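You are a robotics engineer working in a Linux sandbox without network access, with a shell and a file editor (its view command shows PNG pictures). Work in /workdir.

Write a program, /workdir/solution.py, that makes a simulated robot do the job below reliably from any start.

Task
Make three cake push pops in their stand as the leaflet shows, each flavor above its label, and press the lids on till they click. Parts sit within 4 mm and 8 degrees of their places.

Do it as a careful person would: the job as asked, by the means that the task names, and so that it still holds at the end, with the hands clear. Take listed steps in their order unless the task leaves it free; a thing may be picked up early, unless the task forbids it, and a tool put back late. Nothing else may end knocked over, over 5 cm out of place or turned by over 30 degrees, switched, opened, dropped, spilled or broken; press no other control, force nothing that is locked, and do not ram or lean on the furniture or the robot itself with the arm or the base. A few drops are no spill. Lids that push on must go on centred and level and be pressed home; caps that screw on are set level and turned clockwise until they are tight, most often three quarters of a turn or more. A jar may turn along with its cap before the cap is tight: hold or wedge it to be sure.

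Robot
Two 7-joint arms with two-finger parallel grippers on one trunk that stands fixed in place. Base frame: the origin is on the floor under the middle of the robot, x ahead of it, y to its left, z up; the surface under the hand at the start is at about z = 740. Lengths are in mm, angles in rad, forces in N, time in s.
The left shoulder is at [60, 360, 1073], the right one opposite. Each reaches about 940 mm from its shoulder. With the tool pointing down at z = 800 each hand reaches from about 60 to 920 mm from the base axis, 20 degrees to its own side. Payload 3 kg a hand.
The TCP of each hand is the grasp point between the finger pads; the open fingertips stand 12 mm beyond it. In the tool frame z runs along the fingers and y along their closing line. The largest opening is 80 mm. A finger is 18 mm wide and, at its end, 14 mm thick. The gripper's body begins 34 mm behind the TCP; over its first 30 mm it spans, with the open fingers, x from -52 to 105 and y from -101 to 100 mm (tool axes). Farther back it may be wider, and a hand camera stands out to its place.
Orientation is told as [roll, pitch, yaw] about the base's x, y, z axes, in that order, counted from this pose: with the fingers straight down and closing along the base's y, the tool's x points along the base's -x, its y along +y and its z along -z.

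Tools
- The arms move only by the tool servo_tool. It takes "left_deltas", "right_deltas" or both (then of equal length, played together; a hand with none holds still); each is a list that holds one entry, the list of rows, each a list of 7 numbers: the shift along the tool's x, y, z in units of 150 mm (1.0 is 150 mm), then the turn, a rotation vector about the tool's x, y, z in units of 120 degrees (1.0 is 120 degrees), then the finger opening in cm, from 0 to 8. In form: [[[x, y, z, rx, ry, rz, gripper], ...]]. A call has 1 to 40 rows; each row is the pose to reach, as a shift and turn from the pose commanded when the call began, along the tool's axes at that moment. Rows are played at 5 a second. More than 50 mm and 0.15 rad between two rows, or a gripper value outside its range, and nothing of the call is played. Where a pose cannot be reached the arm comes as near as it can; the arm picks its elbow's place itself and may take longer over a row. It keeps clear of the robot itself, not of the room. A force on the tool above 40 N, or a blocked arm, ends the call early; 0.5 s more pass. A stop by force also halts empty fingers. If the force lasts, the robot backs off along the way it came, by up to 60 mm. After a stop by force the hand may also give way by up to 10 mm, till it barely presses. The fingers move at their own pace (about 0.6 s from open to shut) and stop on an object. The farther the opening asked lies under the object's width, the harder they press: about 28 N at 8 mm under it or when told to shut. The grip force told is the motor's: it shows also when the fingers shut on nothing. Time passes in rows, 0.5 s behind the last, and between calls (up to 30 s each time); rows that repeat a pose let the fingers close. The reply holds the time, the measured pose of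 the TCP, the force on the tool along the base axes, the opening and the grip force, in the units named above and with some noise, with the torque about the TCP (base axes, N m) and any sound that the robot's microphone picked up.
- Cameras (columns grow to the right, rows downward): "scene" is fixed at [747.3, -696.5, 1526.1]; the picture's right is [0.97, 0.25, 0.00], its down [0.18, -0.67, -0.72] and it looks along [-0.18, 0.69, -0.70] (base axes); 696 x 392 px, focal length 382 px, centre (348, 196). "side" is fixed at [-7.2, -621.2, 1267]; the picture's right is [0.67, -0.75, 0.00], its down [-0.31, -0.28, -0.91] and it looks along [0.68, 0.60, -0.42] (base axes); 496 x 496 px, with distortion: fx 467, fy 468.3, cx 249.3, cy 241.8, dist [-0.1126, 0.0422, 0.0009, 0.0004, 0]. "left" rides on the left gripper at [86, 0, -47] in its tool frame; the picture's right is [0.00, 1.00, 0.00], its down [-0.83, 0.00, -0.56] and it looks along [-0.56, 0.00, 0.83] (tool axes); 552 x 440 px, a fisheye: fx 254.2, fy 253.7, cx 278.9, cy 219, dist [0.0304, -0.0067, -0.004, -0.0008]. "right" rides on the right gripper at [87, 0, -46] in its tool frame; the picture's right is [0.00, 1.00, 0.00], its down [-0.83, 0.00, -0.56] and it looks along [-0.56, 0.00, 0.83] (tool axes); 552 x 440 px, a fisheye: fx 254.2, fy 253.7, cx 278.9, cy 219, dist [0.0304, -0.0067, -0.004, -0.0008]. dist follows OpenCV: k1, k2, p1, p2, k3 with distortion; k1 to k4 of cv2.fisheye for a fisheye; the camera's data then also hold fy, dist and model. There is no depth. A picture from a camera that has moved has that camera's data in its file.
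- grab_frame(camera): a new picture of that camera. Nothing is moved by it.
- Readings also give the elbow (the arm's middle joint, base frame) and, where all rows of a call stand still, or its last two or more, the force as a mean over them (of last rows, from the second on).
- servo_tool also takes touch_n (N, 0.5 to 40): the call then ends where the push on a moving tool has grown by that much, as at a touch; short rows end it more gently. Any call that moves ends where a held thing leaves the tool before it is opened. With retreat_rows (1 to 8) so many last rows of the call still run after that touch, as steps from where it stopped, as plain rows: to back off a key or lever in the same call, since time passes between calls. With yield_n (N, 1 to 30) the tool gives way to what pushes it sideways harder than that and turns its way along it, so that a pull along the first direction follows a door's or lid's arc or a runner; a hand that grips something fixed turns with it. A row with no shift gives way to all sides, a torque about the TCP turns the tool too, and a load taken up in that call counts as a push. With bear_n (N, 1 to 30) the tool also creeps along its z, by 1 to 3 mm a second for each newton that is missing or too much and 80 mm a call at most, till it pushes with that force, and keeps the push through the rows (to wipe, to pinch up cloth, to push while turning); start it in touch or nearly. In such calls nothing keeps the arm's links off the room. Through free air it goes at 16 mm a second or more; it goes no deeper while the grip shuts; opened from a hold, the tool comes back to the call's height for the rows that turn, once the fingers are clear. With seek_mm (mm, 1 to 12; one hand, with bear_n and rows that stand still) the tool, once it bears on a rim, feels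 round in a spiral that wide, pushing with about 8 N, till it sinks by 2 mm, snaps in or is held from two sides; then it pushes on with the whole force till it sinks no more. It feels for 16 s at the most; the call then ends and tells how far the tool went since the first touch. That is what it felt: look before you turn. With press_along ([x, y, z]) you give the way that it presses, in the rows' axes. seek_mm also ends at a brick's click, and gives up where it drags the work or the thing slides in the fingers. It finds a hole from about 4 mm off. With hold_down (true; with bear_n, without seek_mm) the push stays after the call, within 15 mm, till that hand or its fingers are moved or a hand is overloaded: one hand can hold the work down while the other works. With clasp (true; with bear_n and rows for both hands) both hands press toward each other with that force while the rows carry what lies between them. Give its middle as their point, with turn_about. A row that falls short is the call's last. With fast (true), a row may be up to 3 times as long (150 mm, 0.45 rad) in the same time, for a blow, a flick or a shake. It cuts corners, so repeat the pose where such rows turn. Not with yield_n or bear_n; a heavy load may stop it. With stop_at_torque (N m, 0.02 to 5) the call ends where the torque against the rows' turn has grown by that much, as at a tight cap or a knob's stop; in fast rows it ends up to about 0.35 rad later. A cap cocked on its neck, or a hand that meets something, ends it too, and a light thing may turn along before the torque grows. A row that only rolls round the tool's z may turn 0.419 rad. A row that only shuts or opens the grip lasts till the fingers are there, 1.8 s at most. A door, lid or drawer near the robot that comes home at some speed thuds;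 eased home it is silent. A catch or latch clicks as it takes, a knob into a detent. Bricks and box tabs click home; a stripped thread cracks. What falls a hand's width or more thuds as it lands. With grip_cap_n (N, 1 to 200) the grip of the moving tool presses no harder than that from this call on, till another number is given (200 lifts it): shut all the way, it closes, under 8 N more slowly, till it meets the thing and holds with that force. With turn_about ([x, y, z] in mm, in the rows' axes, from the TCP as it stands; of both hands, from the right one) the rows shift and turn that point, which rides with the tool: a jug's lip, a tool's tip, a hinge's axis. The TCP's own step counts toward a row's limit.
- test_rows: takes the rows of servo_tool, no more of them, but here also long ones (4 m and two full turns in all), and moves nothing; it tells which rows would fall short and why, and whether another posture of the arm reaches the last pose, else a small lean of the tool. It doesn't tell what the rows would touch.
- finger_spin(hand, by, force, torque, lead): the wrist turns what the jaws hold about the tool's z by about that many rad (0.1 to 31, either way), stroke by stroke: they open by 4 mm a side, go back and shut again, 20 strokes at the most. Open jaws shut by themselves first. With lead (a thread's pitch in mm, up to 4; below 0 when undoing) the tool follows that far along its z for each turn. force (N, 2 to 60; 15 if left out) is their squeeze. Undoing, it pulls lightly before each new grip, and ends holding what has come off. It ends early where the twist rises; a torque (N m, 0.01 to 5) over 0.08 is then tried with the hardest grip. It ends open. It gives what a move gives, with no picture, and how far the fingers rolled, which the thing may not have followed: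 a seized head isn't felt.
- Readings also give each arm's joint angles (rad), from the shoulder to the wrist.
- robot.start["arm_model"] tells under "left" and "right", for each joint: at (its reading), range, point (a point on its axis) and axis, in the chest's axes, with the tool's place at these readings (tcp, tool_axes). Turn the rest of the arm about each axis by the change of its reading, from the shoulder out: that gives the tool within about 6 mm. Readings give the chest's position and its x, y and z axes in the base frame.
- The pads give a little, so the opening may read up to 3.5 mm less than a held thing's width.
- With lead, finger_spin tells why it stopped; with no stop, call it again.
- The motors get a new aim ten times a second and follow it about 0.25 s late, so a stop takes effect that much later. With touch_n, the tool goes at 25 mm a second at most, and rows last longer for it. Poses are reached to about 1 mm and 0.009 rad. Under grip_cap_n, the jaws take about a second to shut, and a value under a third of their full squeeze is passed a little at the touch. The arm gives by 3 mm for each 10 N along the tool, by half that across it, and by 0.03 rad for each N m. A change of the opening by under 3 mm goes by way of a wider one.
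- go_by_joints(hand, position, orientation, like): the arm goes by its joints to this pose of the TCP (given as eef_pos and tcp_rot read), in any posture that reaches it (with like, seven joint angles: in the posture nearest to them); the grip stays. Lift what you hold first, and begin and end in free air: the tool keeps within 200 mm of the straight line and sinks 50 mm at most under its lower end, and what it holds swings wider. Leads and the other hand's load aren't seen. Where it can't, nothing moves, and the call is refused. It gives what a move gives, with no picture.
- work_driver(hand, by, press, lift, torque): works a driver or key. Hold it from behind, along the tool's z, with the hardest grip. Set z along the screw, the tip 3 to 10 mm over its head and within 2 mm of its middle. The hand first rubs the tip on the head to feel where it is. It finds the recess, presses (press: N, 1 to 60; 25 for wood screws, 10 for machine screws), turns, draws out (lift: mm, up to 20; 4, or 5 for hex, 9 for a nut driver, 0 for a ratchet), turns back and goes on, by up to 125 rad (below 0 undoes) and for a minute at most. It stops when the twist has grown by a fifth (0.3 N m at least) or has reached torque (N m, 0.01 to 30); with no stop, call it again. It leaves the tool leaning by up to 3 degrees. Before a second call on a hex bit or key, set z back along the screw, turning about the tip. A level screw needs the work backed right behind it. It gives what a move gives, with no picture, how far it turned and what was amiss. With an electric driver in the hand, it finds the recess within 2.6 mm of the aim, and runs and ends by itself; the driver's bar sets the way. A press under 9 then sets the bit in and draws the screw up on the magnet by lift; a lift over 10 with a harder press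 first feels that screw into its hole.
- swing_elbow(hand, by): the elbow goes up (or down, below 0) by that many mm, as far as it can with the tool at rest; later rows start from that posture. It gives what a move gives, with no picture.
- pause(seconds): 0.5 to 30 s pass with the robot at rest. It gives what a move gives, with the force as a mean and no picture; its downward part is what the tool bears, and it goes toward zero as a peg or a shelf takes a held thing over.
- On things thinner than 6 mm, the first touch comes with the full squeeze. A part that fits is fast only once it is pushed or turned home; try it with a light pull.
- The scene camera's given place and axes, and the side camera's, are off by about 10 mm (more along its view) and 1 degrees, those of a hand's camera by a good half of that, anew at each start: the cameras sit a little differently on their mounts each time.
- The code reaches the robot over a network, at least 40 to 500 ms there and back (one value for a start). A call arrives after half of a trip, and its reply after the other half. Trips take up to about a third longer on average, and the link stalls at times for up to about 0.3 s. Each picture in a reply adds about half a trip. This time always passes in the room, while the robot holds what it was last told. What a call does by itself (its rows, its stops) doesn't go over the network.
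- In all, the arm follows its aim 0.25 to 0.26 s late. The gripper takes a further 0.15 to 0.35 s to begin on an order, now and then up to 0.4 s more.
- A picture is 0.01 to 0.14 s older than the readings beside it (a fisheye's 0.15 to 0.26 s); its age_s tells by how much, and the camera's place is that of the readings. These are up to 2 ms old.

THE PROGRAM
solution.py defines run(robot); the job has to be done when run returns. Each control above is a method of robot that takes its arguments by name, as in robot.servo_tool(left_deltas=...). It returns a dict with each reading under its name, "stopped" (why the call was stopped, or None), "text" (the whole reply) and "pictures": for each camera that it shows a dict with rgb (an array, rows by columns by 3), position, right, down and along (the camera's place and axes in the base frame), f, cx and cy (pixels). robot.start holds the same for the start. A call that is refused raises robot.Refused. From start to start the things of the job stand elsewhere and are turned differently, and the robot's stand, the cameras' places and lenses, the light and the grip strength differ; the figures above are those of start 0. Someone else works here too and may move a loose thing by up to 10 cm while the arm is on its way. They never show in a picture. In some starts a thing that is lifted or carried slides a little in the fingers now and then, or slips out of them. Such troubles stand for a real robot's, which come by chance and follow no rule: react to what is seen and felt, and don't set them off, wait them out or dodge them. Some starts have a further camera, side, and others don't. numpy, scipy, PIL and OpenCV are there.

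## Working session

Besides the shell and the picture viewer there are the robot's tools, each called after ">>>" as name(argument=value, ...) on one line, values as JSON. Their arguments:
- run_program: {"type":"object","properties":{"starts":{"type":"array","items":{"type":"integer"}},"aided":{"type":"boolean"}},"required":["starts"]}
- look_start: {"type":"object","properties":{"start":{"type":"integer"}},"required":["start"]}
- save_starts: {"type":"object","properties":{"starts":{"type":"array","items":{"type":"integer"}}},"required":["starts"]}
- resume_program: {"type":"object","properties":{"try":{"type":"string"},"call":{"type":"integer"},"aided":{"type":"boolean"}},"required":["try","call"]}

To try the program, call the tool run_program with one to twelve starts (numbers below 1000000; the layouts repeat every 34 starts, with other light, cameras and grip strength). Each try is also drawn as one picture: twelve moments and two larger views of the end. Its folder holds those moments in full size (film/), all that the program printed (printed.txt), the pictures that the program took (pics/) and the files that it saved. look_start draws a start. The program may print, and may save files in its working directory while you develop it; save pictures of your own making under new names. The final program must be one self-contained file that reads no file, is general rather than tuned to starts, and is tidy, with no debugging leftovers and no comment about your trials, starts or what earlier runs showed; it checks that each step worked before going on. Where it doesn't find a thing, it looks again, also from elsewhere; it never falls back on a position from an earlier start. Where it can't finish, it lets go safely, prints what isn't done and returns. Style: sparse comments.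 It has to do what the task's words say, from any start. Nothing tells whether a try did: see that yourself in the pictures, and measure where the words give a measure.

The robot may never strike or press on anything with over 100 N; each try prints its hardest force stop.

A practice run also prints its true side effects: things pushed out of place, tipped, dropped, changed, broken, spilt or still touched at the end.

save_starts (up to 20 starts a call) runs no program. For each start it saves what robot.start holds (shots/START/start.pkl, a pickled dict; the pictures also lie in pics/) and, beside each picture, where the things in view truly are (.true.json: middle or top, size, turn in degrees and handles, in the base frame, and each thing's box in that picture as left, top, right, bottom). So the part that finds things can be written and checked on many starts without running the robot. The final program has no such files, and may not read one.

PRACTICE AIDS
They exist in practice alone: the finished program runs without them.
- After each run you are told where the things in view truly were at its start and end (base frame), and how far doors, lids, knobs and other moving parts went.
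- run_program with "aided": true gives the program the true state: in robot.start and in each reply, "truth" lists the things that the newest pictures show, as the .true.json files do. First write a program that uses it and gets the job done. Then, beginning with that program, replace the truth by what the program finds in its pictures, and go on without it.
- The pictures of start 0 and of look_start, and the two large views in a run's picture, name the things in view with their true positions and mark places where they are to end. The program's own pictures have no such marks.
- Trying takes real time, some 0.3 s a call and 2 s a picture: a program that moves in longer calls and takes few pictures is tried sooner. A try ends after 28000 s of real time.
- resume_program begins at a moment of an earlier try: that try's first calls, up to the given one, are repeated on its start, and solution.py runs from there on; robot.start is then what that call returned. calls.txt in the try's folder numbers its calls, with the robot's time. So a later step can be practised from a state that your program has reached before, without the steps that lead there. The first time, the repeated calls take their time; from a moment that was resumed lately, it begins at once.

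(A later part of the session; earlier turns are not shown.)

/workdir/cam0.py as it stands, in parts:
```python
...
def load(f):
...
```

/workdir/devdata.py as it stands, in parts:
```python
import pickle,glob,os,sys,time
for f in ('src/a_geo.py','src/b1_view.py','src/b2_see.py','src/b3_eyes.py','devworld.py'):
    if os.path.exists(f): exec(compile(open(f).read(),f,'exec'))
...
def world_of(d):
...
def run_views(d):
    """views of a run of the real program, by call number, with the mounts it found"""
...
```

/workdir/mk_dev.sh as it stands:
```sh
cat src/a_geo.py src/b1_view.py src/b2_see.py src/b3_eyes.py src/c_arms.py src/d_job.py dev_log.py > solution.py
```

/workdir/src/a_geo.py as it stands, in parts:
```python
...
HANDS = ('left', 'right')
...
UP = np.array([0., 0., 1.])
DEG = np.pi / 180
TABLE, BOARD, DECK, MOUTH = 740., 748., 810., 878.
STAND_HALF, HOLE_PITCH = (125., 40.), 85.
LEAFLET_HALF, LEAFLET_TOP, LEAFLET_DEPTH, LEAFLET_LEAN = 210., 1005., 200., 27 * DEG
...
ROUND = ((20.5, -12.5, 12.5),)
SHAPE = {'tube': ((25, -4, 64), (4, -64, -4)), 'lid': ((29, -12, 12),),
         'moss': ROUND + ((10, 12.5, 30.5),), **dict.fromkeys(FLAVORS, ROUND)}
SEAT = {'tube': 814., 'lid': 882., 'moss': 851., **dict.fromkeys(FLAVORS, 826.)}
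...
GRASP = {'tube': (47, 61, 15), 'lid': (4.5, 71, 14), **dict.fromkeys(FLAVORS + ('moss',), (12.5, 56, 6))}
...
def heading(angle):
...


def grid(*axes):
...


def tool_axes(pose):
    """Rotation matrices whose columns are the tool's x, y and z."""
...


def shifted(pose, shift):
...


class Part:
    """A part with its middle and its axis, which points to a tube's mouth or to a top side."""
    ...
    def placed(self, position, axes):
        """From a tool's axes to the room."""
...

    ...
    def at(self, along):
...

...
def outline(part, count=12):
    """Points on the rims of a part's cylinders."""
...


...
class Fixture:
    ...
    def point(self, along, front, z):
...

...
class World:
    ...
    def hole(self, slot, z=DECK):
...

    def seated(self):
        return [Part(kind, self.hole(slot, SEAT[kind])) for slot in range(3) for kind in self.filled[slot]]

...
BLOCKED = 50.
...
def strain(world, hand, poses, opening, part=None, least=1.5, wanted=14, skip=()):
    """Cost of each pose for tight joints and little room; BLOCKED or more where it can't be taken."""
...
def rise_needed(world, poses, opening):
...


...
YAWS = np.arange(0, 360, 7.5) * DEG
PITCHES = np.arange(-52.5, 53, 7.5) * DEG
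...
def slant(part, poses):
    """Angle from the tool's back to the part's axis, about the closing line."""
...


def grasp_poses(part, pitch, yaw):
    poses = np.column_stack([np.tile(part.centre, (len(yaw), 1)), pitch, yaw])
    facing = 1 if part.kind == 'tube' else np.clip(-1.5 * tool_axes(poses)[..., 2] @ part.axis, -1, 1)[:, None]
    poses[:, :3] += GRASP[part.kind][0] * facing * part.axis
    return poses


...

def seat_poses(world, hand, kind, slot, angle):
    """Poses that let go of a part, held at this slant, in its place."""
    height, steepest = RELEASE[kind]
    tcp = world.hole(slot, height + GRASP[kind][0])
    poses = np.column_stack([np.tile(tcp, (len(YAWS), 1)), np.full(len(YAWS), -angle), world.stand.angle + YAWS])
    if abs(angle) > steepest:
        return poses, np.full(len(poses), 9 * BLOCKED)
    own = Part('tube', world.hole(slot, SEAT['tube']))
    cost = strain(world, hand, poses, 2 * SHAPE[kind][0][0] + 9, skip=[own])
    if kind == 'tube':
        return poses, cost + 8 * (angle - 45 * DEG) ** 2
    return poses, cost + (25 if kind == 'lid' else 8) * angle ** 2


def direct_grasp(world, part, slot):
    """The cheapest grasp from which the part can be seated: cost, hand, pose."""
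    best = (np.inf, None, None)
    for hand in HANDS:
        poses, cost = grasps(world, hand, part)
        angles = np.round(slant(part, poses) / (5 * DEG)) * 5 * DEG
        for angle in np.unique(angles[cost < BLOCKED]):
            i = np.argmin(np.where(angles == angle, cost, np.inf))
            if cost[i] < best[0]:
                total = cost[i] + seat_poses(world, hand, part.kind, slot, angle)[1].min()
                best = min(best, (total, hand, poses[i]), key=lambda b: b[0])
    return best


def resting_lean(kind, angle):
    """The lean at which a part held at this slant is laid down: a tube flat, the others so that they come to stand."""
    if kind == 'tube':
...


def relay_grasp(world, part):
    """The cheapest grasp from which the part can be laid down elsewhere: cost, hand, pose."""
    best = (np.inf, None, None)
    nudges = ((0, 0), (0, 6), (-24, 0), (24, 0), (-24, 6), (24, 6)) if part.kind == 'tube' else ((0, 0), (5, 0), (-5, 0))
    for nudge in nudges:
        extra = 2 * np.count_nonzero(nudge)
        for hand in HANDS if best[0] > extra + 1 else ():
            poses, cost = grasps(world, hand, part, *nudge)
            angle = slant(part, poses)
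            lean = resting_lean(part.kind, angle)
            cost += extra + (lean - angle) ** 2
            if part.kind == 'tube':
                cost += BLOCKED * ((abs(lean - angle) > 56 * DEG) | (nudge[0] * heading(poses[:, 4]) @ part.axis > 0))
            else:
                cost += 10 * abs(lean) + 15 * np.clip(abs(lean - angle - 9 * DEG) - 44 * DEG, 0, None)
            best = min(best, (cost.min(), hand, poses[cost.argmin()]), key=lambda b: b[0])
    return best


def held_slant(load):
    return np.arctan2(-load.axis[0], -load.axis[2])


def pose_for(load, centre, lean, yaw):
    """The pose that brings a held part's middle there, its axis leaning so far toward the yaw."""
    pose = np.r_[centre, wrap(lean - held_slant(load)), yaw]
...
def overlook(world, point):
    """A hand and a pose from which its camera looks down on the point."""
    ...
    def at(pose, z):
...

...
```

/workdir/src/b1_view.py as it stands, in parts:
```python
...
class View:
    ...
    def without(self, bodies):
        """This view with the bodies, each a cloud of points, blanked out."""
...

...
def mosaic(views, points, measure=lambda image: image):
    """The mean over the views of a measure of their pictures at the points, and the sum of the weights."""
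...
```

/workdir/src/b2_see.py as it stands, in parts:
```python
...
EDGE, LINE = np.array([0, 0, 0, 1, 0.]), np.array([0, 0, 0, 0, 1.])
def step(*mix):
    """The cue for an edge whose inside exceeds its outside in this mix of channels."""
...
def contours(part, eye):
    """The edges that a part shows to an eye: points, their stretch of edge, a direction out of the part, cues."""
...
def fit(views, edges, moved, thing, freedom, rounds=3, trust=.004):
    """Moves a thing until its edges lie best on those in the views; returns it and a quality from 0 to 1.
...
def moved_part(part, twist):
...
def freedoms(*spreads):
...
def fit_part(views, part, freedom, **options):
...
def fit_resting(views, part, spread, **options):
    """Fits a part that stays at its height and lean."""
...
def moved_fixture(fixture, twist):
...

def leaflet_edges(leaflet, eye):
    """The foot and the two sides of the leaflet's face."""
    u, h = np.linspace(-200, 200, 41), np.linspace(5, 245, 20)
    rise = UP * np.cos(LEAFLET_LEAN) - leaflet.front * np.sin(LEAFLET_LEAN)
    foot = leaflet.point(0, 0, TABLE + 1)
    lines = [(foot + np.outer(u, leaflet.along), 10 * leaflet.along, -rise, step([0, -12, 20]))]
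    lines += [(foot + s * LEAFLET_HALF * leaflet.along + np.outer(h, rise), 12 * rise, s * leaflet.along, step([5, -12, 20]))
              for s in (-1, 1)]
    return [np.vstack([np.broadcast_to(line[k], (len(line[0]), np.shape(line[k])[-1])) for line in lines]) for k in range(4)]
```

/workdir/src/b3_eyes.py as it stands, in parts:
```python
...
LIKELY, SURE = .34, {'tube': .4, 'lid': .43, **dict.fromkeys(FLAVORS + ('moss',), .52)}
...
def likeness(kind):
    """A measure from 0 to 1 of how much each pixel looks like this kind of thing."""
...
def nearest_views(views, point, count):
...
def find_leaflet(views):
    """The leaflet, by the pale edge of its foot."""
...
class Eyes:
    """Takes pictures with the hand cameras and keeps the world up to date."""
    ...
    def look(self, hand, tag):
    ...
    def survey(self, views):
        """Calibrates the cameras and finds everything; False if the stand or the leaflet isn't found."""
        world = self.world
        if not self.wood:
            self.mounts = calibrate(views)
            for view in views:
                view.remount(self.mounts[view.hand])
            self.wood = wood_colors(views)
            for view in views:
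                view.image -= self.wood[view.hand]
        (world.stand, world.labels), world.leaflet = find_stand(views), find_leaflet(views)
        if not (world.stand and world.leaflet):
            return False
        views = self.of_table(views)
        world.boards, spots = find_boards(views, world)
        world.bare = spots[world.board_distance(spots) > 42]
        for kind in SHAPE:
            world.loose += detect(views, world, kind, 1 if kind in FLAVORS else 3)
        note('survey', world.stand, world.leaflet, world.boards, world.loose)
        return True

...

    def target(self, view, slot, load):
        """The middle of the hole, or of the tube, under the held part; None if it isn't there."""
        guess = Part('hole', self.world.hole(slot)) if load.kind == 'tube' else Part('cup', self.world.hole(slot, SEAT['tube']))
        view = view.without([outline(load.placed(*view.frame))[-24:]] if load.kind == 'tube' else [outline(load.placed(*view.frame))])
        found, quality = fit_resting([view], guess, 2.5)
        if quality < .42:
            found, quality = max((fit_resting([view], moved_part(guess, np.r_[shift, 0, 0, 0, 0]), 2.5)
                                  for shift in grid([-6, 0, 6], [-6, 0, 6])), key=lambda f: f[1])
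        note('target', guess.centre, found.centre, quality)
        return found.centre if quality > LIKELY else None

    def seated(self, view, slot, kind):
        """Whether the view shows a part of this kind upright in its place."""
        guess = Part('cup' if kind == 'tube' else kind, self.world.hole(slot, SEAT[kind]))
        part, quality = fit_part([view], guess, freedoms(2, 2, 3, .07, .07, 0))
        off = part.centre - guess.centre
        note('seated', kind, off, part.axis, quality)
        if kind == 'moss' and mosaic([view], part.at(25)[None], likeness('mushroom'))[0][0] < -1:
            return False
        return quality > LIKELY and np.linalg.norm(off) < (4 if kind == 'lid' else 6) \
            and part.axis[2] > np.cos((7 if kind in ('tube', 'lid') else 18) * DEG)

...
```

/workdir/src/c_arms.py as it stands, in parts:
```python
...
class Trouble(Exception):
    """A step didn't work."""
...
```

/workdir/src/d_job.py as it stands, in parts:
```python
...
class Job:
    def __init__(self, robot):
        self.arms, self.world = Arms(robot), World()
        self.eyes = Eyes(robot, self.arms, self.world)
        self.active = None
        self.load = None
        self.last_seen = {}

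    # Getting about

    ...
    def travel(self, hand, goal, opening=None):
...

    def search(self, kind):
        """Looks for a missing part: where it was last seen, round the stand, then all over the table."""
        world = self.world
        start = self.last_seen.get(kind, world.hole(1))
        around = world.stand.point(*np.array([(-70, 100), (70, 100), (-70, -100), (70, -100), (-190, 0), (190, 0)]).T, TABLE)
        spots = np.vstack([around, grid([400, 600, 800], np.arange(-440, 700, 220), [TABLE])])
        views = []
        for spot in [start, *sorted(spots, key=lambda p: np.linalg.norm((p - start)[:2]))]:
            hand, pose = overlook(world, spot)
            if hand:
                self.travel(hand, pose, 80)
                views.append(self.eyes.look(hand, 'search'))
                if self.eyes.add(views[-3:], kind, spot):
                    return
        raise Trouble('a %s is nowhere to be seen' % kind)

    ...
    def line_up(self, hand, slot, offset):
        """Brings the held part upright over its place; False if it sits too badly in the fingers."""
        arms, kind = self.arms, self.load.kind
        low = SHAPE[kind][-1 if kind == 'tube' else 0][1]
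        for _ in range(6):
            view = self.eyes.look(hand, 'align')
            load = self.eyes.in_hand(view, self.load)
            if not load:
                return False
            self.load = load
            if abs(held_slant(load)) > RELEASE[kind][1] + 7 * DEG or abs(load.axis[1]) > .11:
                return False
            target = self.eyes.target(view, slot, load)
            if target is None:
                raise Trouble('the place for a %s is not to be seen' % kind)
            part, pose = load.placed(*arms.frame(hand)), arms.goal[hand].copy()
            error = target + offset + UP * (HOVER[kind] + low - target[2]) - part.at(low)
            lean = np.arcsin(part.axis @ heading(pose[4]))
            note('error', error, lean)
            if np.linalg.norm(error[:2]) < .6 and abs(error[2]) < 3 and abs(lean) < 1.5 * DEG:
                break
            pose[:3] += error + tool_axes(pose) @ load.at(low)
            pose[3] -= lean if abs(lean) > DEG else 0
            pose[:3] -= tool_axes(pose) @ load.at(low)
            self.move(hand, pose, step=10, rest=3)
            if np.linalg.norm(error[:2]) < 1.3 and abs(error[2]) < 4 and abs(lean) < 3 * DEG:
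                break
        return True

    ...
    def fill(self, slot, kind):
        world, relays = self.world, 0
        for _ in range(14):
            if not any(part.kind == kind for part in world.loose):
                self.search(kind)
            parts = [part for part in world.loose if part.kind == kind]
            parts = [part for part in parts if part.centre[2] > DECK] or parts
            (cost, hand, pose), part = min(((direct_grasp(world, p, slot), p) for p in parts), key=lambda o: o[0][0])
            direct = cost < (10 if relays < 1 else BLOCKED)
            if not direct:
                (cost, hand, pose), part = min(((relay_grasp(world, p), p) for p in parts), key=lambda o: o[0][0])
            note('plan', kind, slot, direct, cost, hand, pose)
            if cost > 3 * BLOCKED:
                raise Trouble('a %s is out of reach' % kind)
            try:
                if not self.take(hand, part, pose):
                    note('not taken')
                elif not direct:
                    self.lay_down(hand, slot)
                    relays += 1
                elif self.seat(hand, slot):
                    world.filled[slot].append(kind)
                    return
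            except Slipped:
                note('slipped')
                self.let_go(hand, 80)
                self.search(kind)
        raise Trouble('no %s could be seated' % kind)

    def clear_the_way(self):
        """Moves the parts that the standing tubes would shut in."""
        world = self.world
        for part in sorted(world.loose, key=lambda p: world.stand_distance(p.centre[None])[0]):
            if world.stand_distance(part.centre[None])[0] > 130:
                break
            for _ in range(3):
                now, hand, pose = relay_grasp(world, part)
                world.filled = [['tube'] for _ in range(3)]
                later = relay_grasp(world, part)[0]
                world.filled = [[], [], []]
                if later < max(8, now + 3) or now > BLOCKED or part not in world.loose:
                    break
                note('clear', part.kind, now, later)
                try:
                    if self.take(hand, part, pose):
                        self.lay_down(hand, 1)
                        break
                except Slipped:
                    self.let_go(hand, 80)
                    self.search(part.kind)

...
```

View /workdir/v/a.png

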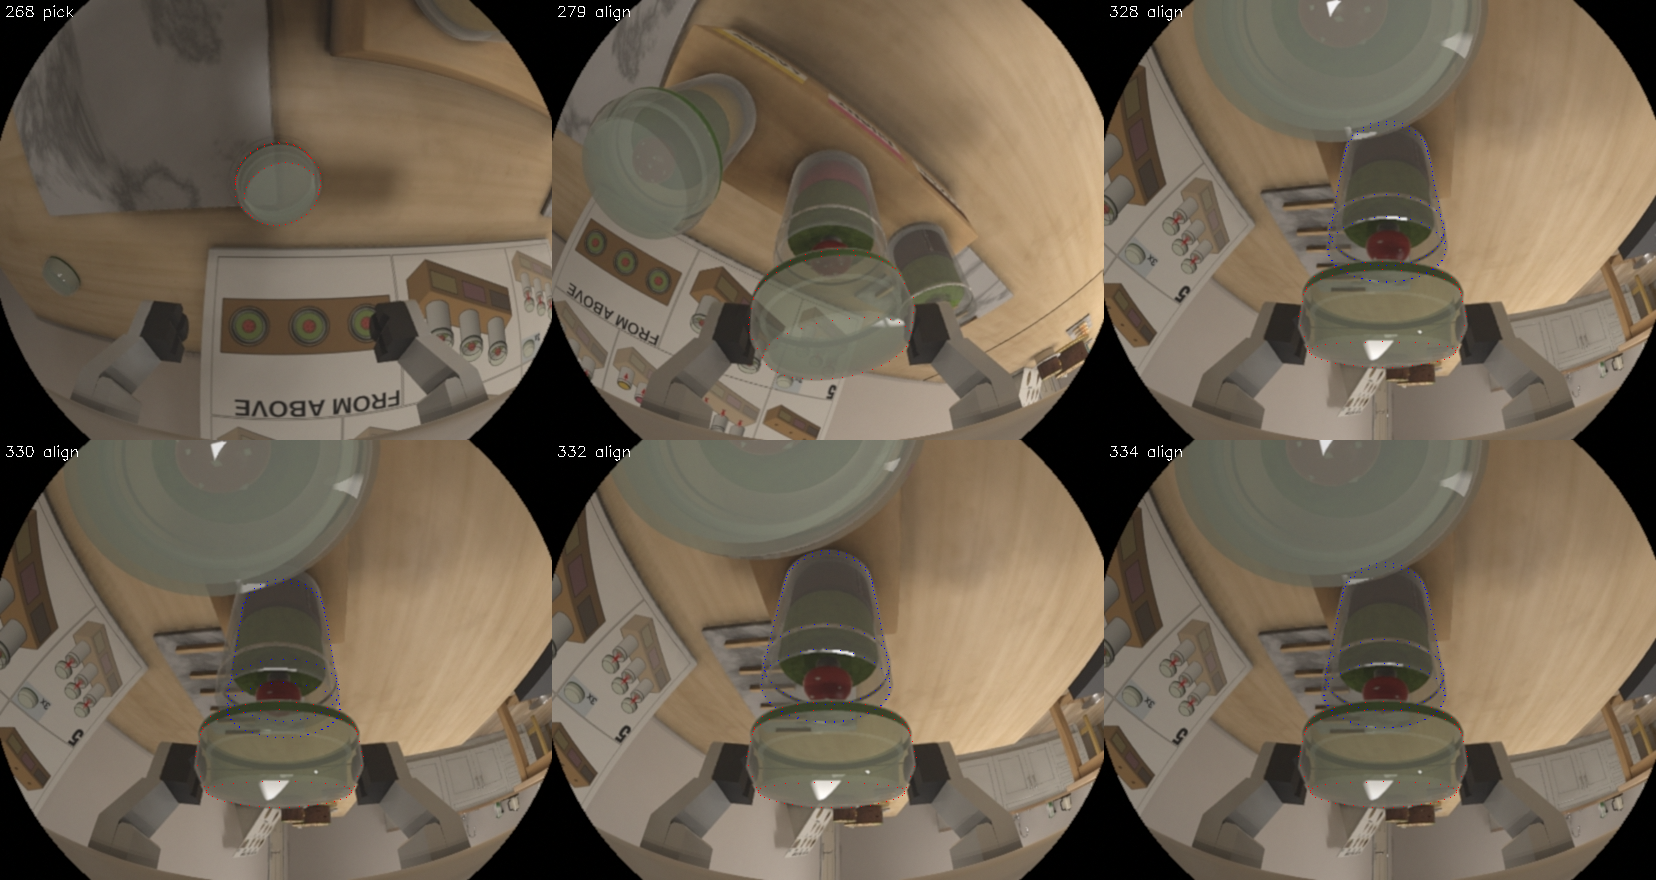

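```bash
cd /workdir && python3 - <<'E'
s=open('src/a_geo.py').read()
a=s.index("def grasp_poses("); b=s.index("def seat_poses(")
s=s[:a]+'''def usual_choices(part):
    """Rows of pitch, yaw, and how far the grasp point is moved ahead and up."""
    return grid(PITCHES, part.azimuth + (np.array([0, np.pi]) if part.lying else YAWS), [0], [0])


def grasps(world, hand, part, choices):
    pitch, yaw, ahead, higher = choices.T
    along, opening, _ = GRASP[part.kind]
    poses = np.column_stack([np.tile(part.centre, (len(yaw), 1)), pitch, yaw])
    if part.kind == 'tube':
        poses[:, :3] += (along - 4 * abs(ahead[:, None])) * part.axis
    else:
        facing = np.clip(-1.5 * tool_axes(poses)[..., 2] @ part.axis, -1, 1)[:, None]
        poses[:, :3] += along * facing * part.axis + ahead[:, None] * heading(yaw)
    rise = np.maximum(higher, np.minimum(rise_needed(world, poses, opening), 6 if part.kind == 'lid' else 3))
    poses[:, 2] += rise
    askew = abs(tool_axes(poses)[..., 1] @ part.axis)
    cost = strain(world, hand, poses, opening, part) + .4 * rise + .3 * abs(ahead) + 150 * askew ** 2
    return poses, cost + (0 if part.kind == 'tube' else 2 * pitch ** 2)


'''+s[b:]
s=s.replace("poses, cost = grasps(world, hand, part)\n","poses, cost = grasps(world, hand, part, usual_choices(part))\n")
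a=s.index("def relay_grasp("); b=s.index("def held_slant(")
s=s[:a]+'''def relay_grasp(world, part):
    """The cheapest grasp from which the part can be laid down elsewhere: cost, hand, pose."""
    def judge(hand, choices):
        poses, cost = grasps(world, hand, part, choices)
        angle = slant(part, poses)
        lean = resting_lean(part.kind, angle)
        cost += (lean - angle) ** 2
        if part.kind == 'tube':
            cost += BLOCKED * (abs(lean - angle) > 56 * DEG)
        else:
            cost += 10 * abs(lean) + 15 * np.clip(abs(lean - angle - 9 * DEG) - 44 * DEG, 0, None)
        return (cost.min(), hand, poses[cost.argmin()]), choices[np.argsort(cost)[:12]]

    best = min((judge(hand, usual_choices(part))[0] for hand in HANDS), key=lambda b: b[0])
    rng = np.random.default_rng(0)
    for hand in HANDS if best[0] > 4 else ():
        seeds = usual_choices(part) + [0, 0, 0, 4]
        for spread, count in ((1, 3000), (.7, 500), (.3, 300)):
            choices = seeds[rng.integers(len(seeds), size=count)] + spread * rng.normal(size=(count, 4)) * [.06, .08, 5, 3]
            found, seeds = judge(hand, np.clip(choices, [-1, -9, -6, 0], [1, 18, 6, 6]))
            best = min(best, found, key=lambda b: b[0])
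    return best


'''+s[b:]
s=s.replace('''    cost = strain(world, hand, poses, 2 * SHAPE[kind][0][0] + 9, skip=[own])
''','''    cost = strain(world, hand, poses, 2 * SHAPE[kind][0][0] + 9, wanted=20, skip=[own])
''')
open('src/a_geo.py','w').write(s)

s=open('src/b3_eyes.py').read()
a=s.index("    def target(self"); b=s.index("    def seated(self")
s=s[:a]+'''    def of_slot(self, view, slot):
        """The view without what stands in the other holes, as far as that is nearer than this one."""
        def distance(point):
            return np.linalg.norm((point - view.position)[:2])

        return view.without([outline(Part('cup' if part.kind == 'tube' else 'lid', part.centre)) for part in self.world.seated()
                             if part.kind in ('tube', 'lid') and distance(part.centre) < distance(self.world.hole(slot)) - 20])

    def target(self, view, slot, load):
        """The middle of the hole, or of the tube, under the held part; None if it isn't there."""
        guess = Part('hole', self.world.hole(slot)) if load.kind == 'tube' else Part('cup', self.world.hole(slot, SEAT['tube']))
        held = load.placed(*view.frame)
        cover = [outline(Part('cup', held.centre, held.axis)), outline(held)[24:]] if load.kind == 'tube' else [outline(held)]
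        view = self.of_slot(view, slot).without(cover)
        found, quality = fit_resting([view], guess, 2.2)
        if quality < .4:
            other, score = max((fit_resting([view], moved_part(guess, np.r_[shift, 0, 0, 0, 0]), 2.5)
                                for shift in grid([-6, 0, 6], [-6, 0, 6])), key=lambda f: f[1])
            if score > max(quality + .08, .4):
                found, quality = other, score
        note('target', guess.centre, found.centre, quality)
        return found.centre if quality > .3 else None

    def find_stand_again(self, views):
        world = self.world

        def edges(stand, eye):
            parts = [Part('cup', stand.point(u, 0, SEAT['tube'])) if filled else Part('hole', stand.point(u, 0, DECK))
                     for u, filled in zip((-HOLE_PITCH, 0, HOLE_PITCH), world.filled)]
            return [np.vstack(v) for v in zip(deck_edges(stand), *(contours(part, eye) for part in parts))]

        guesses = [moved_fixture(world.stand, np.r_[shift, 0, 0, 0, 0]) for shift in grid(*[np.arange(-100, 101, 20)] * 2)]
        rough = [fit(views, edges, moved_fixture, guess, freedoms(8, 8, 0, 0, 0, .06), rounds=1) for guess in guesses]
        stand, quality = max((fit(views, edges, moved_fixture, guess, freedoms(8, 8, 0, 0, 0, .06))
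                              for guess, _ in sorted(rough, key=lambda f: -f[1])[:8]), key=lambda f: f[1])
        note('stand moved', stand, quality)
        if quality > LIKELY:
            world.stand = stand
        return quality > LIKELY

'''+s[b:]
s=s.replace('''        part, quality = fit_part([view], guess, freedoms(2, 2, 3, .07, .07, 0))
''','''        part, quality = fit_part([self.of_slot(view, slot)], guess, freedoms(2, 2, 3, .07, .07, 0))
''')
s=s.replace('''        if kind == 'moss' and mosaic([view], part.at(25)[None], likeness('mushroom'))[0][0] < -1:
            return False
''','')
open('src/b3_eyes.py','w').write(s)

s=open('src/b2_see.py').read()
a=s.index("def leaflet_edges(")
s=s[:a]+'''def straight_edges(lines):
    """Edges from lines, each given by its ends, a direction out of the thing and a cue."""
    out = []
    for a, b, away, cue in lines:
        count = int(np.linalg.norm(b - a) / 10)
        out.append([np.linspace(a, b, count + 2)[1:-1], *(np.tile(v, (count, 1)) for v in ((b - a) / count, away, cue))])
    return [np.vstack(v) for v in zip(*out)]


def deck_edges(stand):
    corners = stand.point(*(np.array([(1, 1), (1, -1), (-1, -1), (-1, 1)]) * STAND_HALF).T, DECK)
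    return straight_edges([(a, b, a + b - 2 * corners.mean(0), EDGE) for a, b in zip(corners, np.roll(corners, 1, 0))])


def leaflet_edges(leaflet, eye):
    """The foot and the two sides of the leaflet's face."""
    rise = 250 * (UP * np.cos(LEAFLET_LEAN) - leaflet.front * np.sin(LEAFLET_LEAN))
    a, b = leaflet.point(np.array([-LEAFLET_HALF, LEAFLET_HALF]), 0, TABLE + 1)
    return straight_edges([(a, b, -rise, step([0, -12, 20])), (a, a + rise, a - b, step([5, -12, 20])),
                           (b, b + rise, b - a, step([5, -12, 20]))])
'''
open('src/b2_see.py','w').write(s)
s=open('src/a_geo.py').read()
s=s.replace("SHAPE = {'tube': ((25, -4, 64), (4, -64, -4)), 'lid': ((29, -12, 12),),","SHAPE = {'tube': ((25, -4, 64), (4, -64, -4)), 'cup': ((25, -4, 64),), 'lid': ((29, -12, 12),),")
open('src/a_geo.py','w').write(s)
s=open('src/b3_eyes.py').read()
s=s.replace("        for kind in SHAPE:\n","        for kind in GRASP:\n")
open('src/b3_eyes.py','w').write(s)

s=open('src/d_job.py').read()
s=s.replace('''            if target is None:
                raise Trouble('the place for a %s is not to be seen' % kind)
''','''            if target is None:
                self.stand_in_doubt = True
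                return False
''')
s=s.replace("        self.last_seen = {}\n","        self.last_seen = {}\n        self.stand_in_doubt = False\n")
s=s.replace('''    def search(self, kind):''','''    def check_stand(self):
        views = []
        for spot in self.world.stand.point(np.array([-110, 0, 110]), np.array([30, 90, 30]), TABLE):
            hand, pose = overlook(self.world, spot)
            if hand:
                self.travel(hand, shifted(pose, UP * 40), 80)
                views.append(self.eyes.look(hand, 'stand'))
        if not self.eyes.find_stand_again(views):
            raise Trouble('the stand is not to be seen')
        self.stand_in_doubt = False

    def search(self, kind):''')
s=s.replace('''            if not any(part.kind == kind for part in world.loose):
                self.search(kind)
''','''            if self.stand_in_doubt:
                self.check_stand()
            if not any(part.kind == kind for part in world.loose):
                self.search(kind)
''')
s=s.replace('''                if later < max(8, now + 3) or now > BLOCKED or part not in world.loose:''','''                if later < max(8, now + 3) or now > 3 * BLOCKED or part not in world.loose:''')
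open('src/d_job.py','w').write(s)
E
cat > t_dbg.py <<'E'
exec(open('devdata.py').read())
def note(*a): print(a[0],*[vars(x) if isinstance(x,Fixture) else x for x in a[1:]])
w=world_of('runs/012_start26')
p=[p for p in w.loose if p.kind=='moss' and p.centre[0]>800][0]; t0=time.time(); print(relay_grasp(w,p),time.time()-t0)
get,L=run_views('runs/012_start1'); w=world_of('runs/012_start1'); E=Eyes(None,None,w)
w.filled=[['tube','cocoa','moss'],['tube','berry','moss','lid'],['tube','lemon','moss','lid']]
for n in (328,330,332,334):
    v=get(n); E.target(v,0,Part('lid',[0,1,5],[-.27,0,-1]))
print(find_leaflet([get(e['n']) for e in L if e.get('tag')=='survey']).centre)
V=[get(e['n']) for e in L if e.get('tag')=='survey']; w.filled=[[],[],[]]; s=w.stand; w.stand=moved_fixture(s,np.array([55,-70,0,0,0,.05])); t0=time.time()
E.find_stand_again(nearest_views(V,s.point(0,0,800),3)); print(s.centre,time.time()-t0)
V=[get(e['n']) for e in L if e.get('tag')=='pressed']; w.filled=[['tube']]*3; w.stand=moved_fixture(s,np.array([-55,-70,0,0,0,.05])); t0=time.time()
E.find_stand_again(V); print(s.centre,time.time()-t0)
E
OMP_NUM_THREADS=1 python3 t_dbg.py; sh mk_dev.sh
```

```text
(np.float64(12.806404645301196), 'left', array([808.59,  55.18, 771.  ,  -0.04,   6.02])) 2.1258163452148438
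target [646.01 144.99 814.  ] [646.76 146.48 814.  ] 0.43192450675112043
target [646.01 144.99 814.  ] [646.79 146.85 814.  ] 0.4202007514905682
target [646.01 144.99 814.  ] [646.56 146.47 814.  ] 0.41208125355629965
target [646.01 144.99 814.  ] [646.24 146.75 814.  ] 0.40870968912208216
leaflet 0.6984211575424673
[834.    52.34   0.  ]
stand moved {'centre': array([645.15,  59.43,   0.  ]), 'angle': np.float64(-1.5872869712692568), 'along': array([-0.02, -1.  ,  0.  ]), 'front': array([-1.  ,  0.02,  0.  ])} 0.6611741038618897
[645.  60.   0.] 6.020689964294434
stand moved {'centre': array([644.95,  60.31,   0.  ]), 'angle': np.float64(-1.592692205355896), 'along': array([-0.02, -1.  ,  0.  ]), 'front': array([-1.  ,  0.02,  0.  ])} 0.36490533691445187
[645.  60.   0.] 26.25835156440735
```

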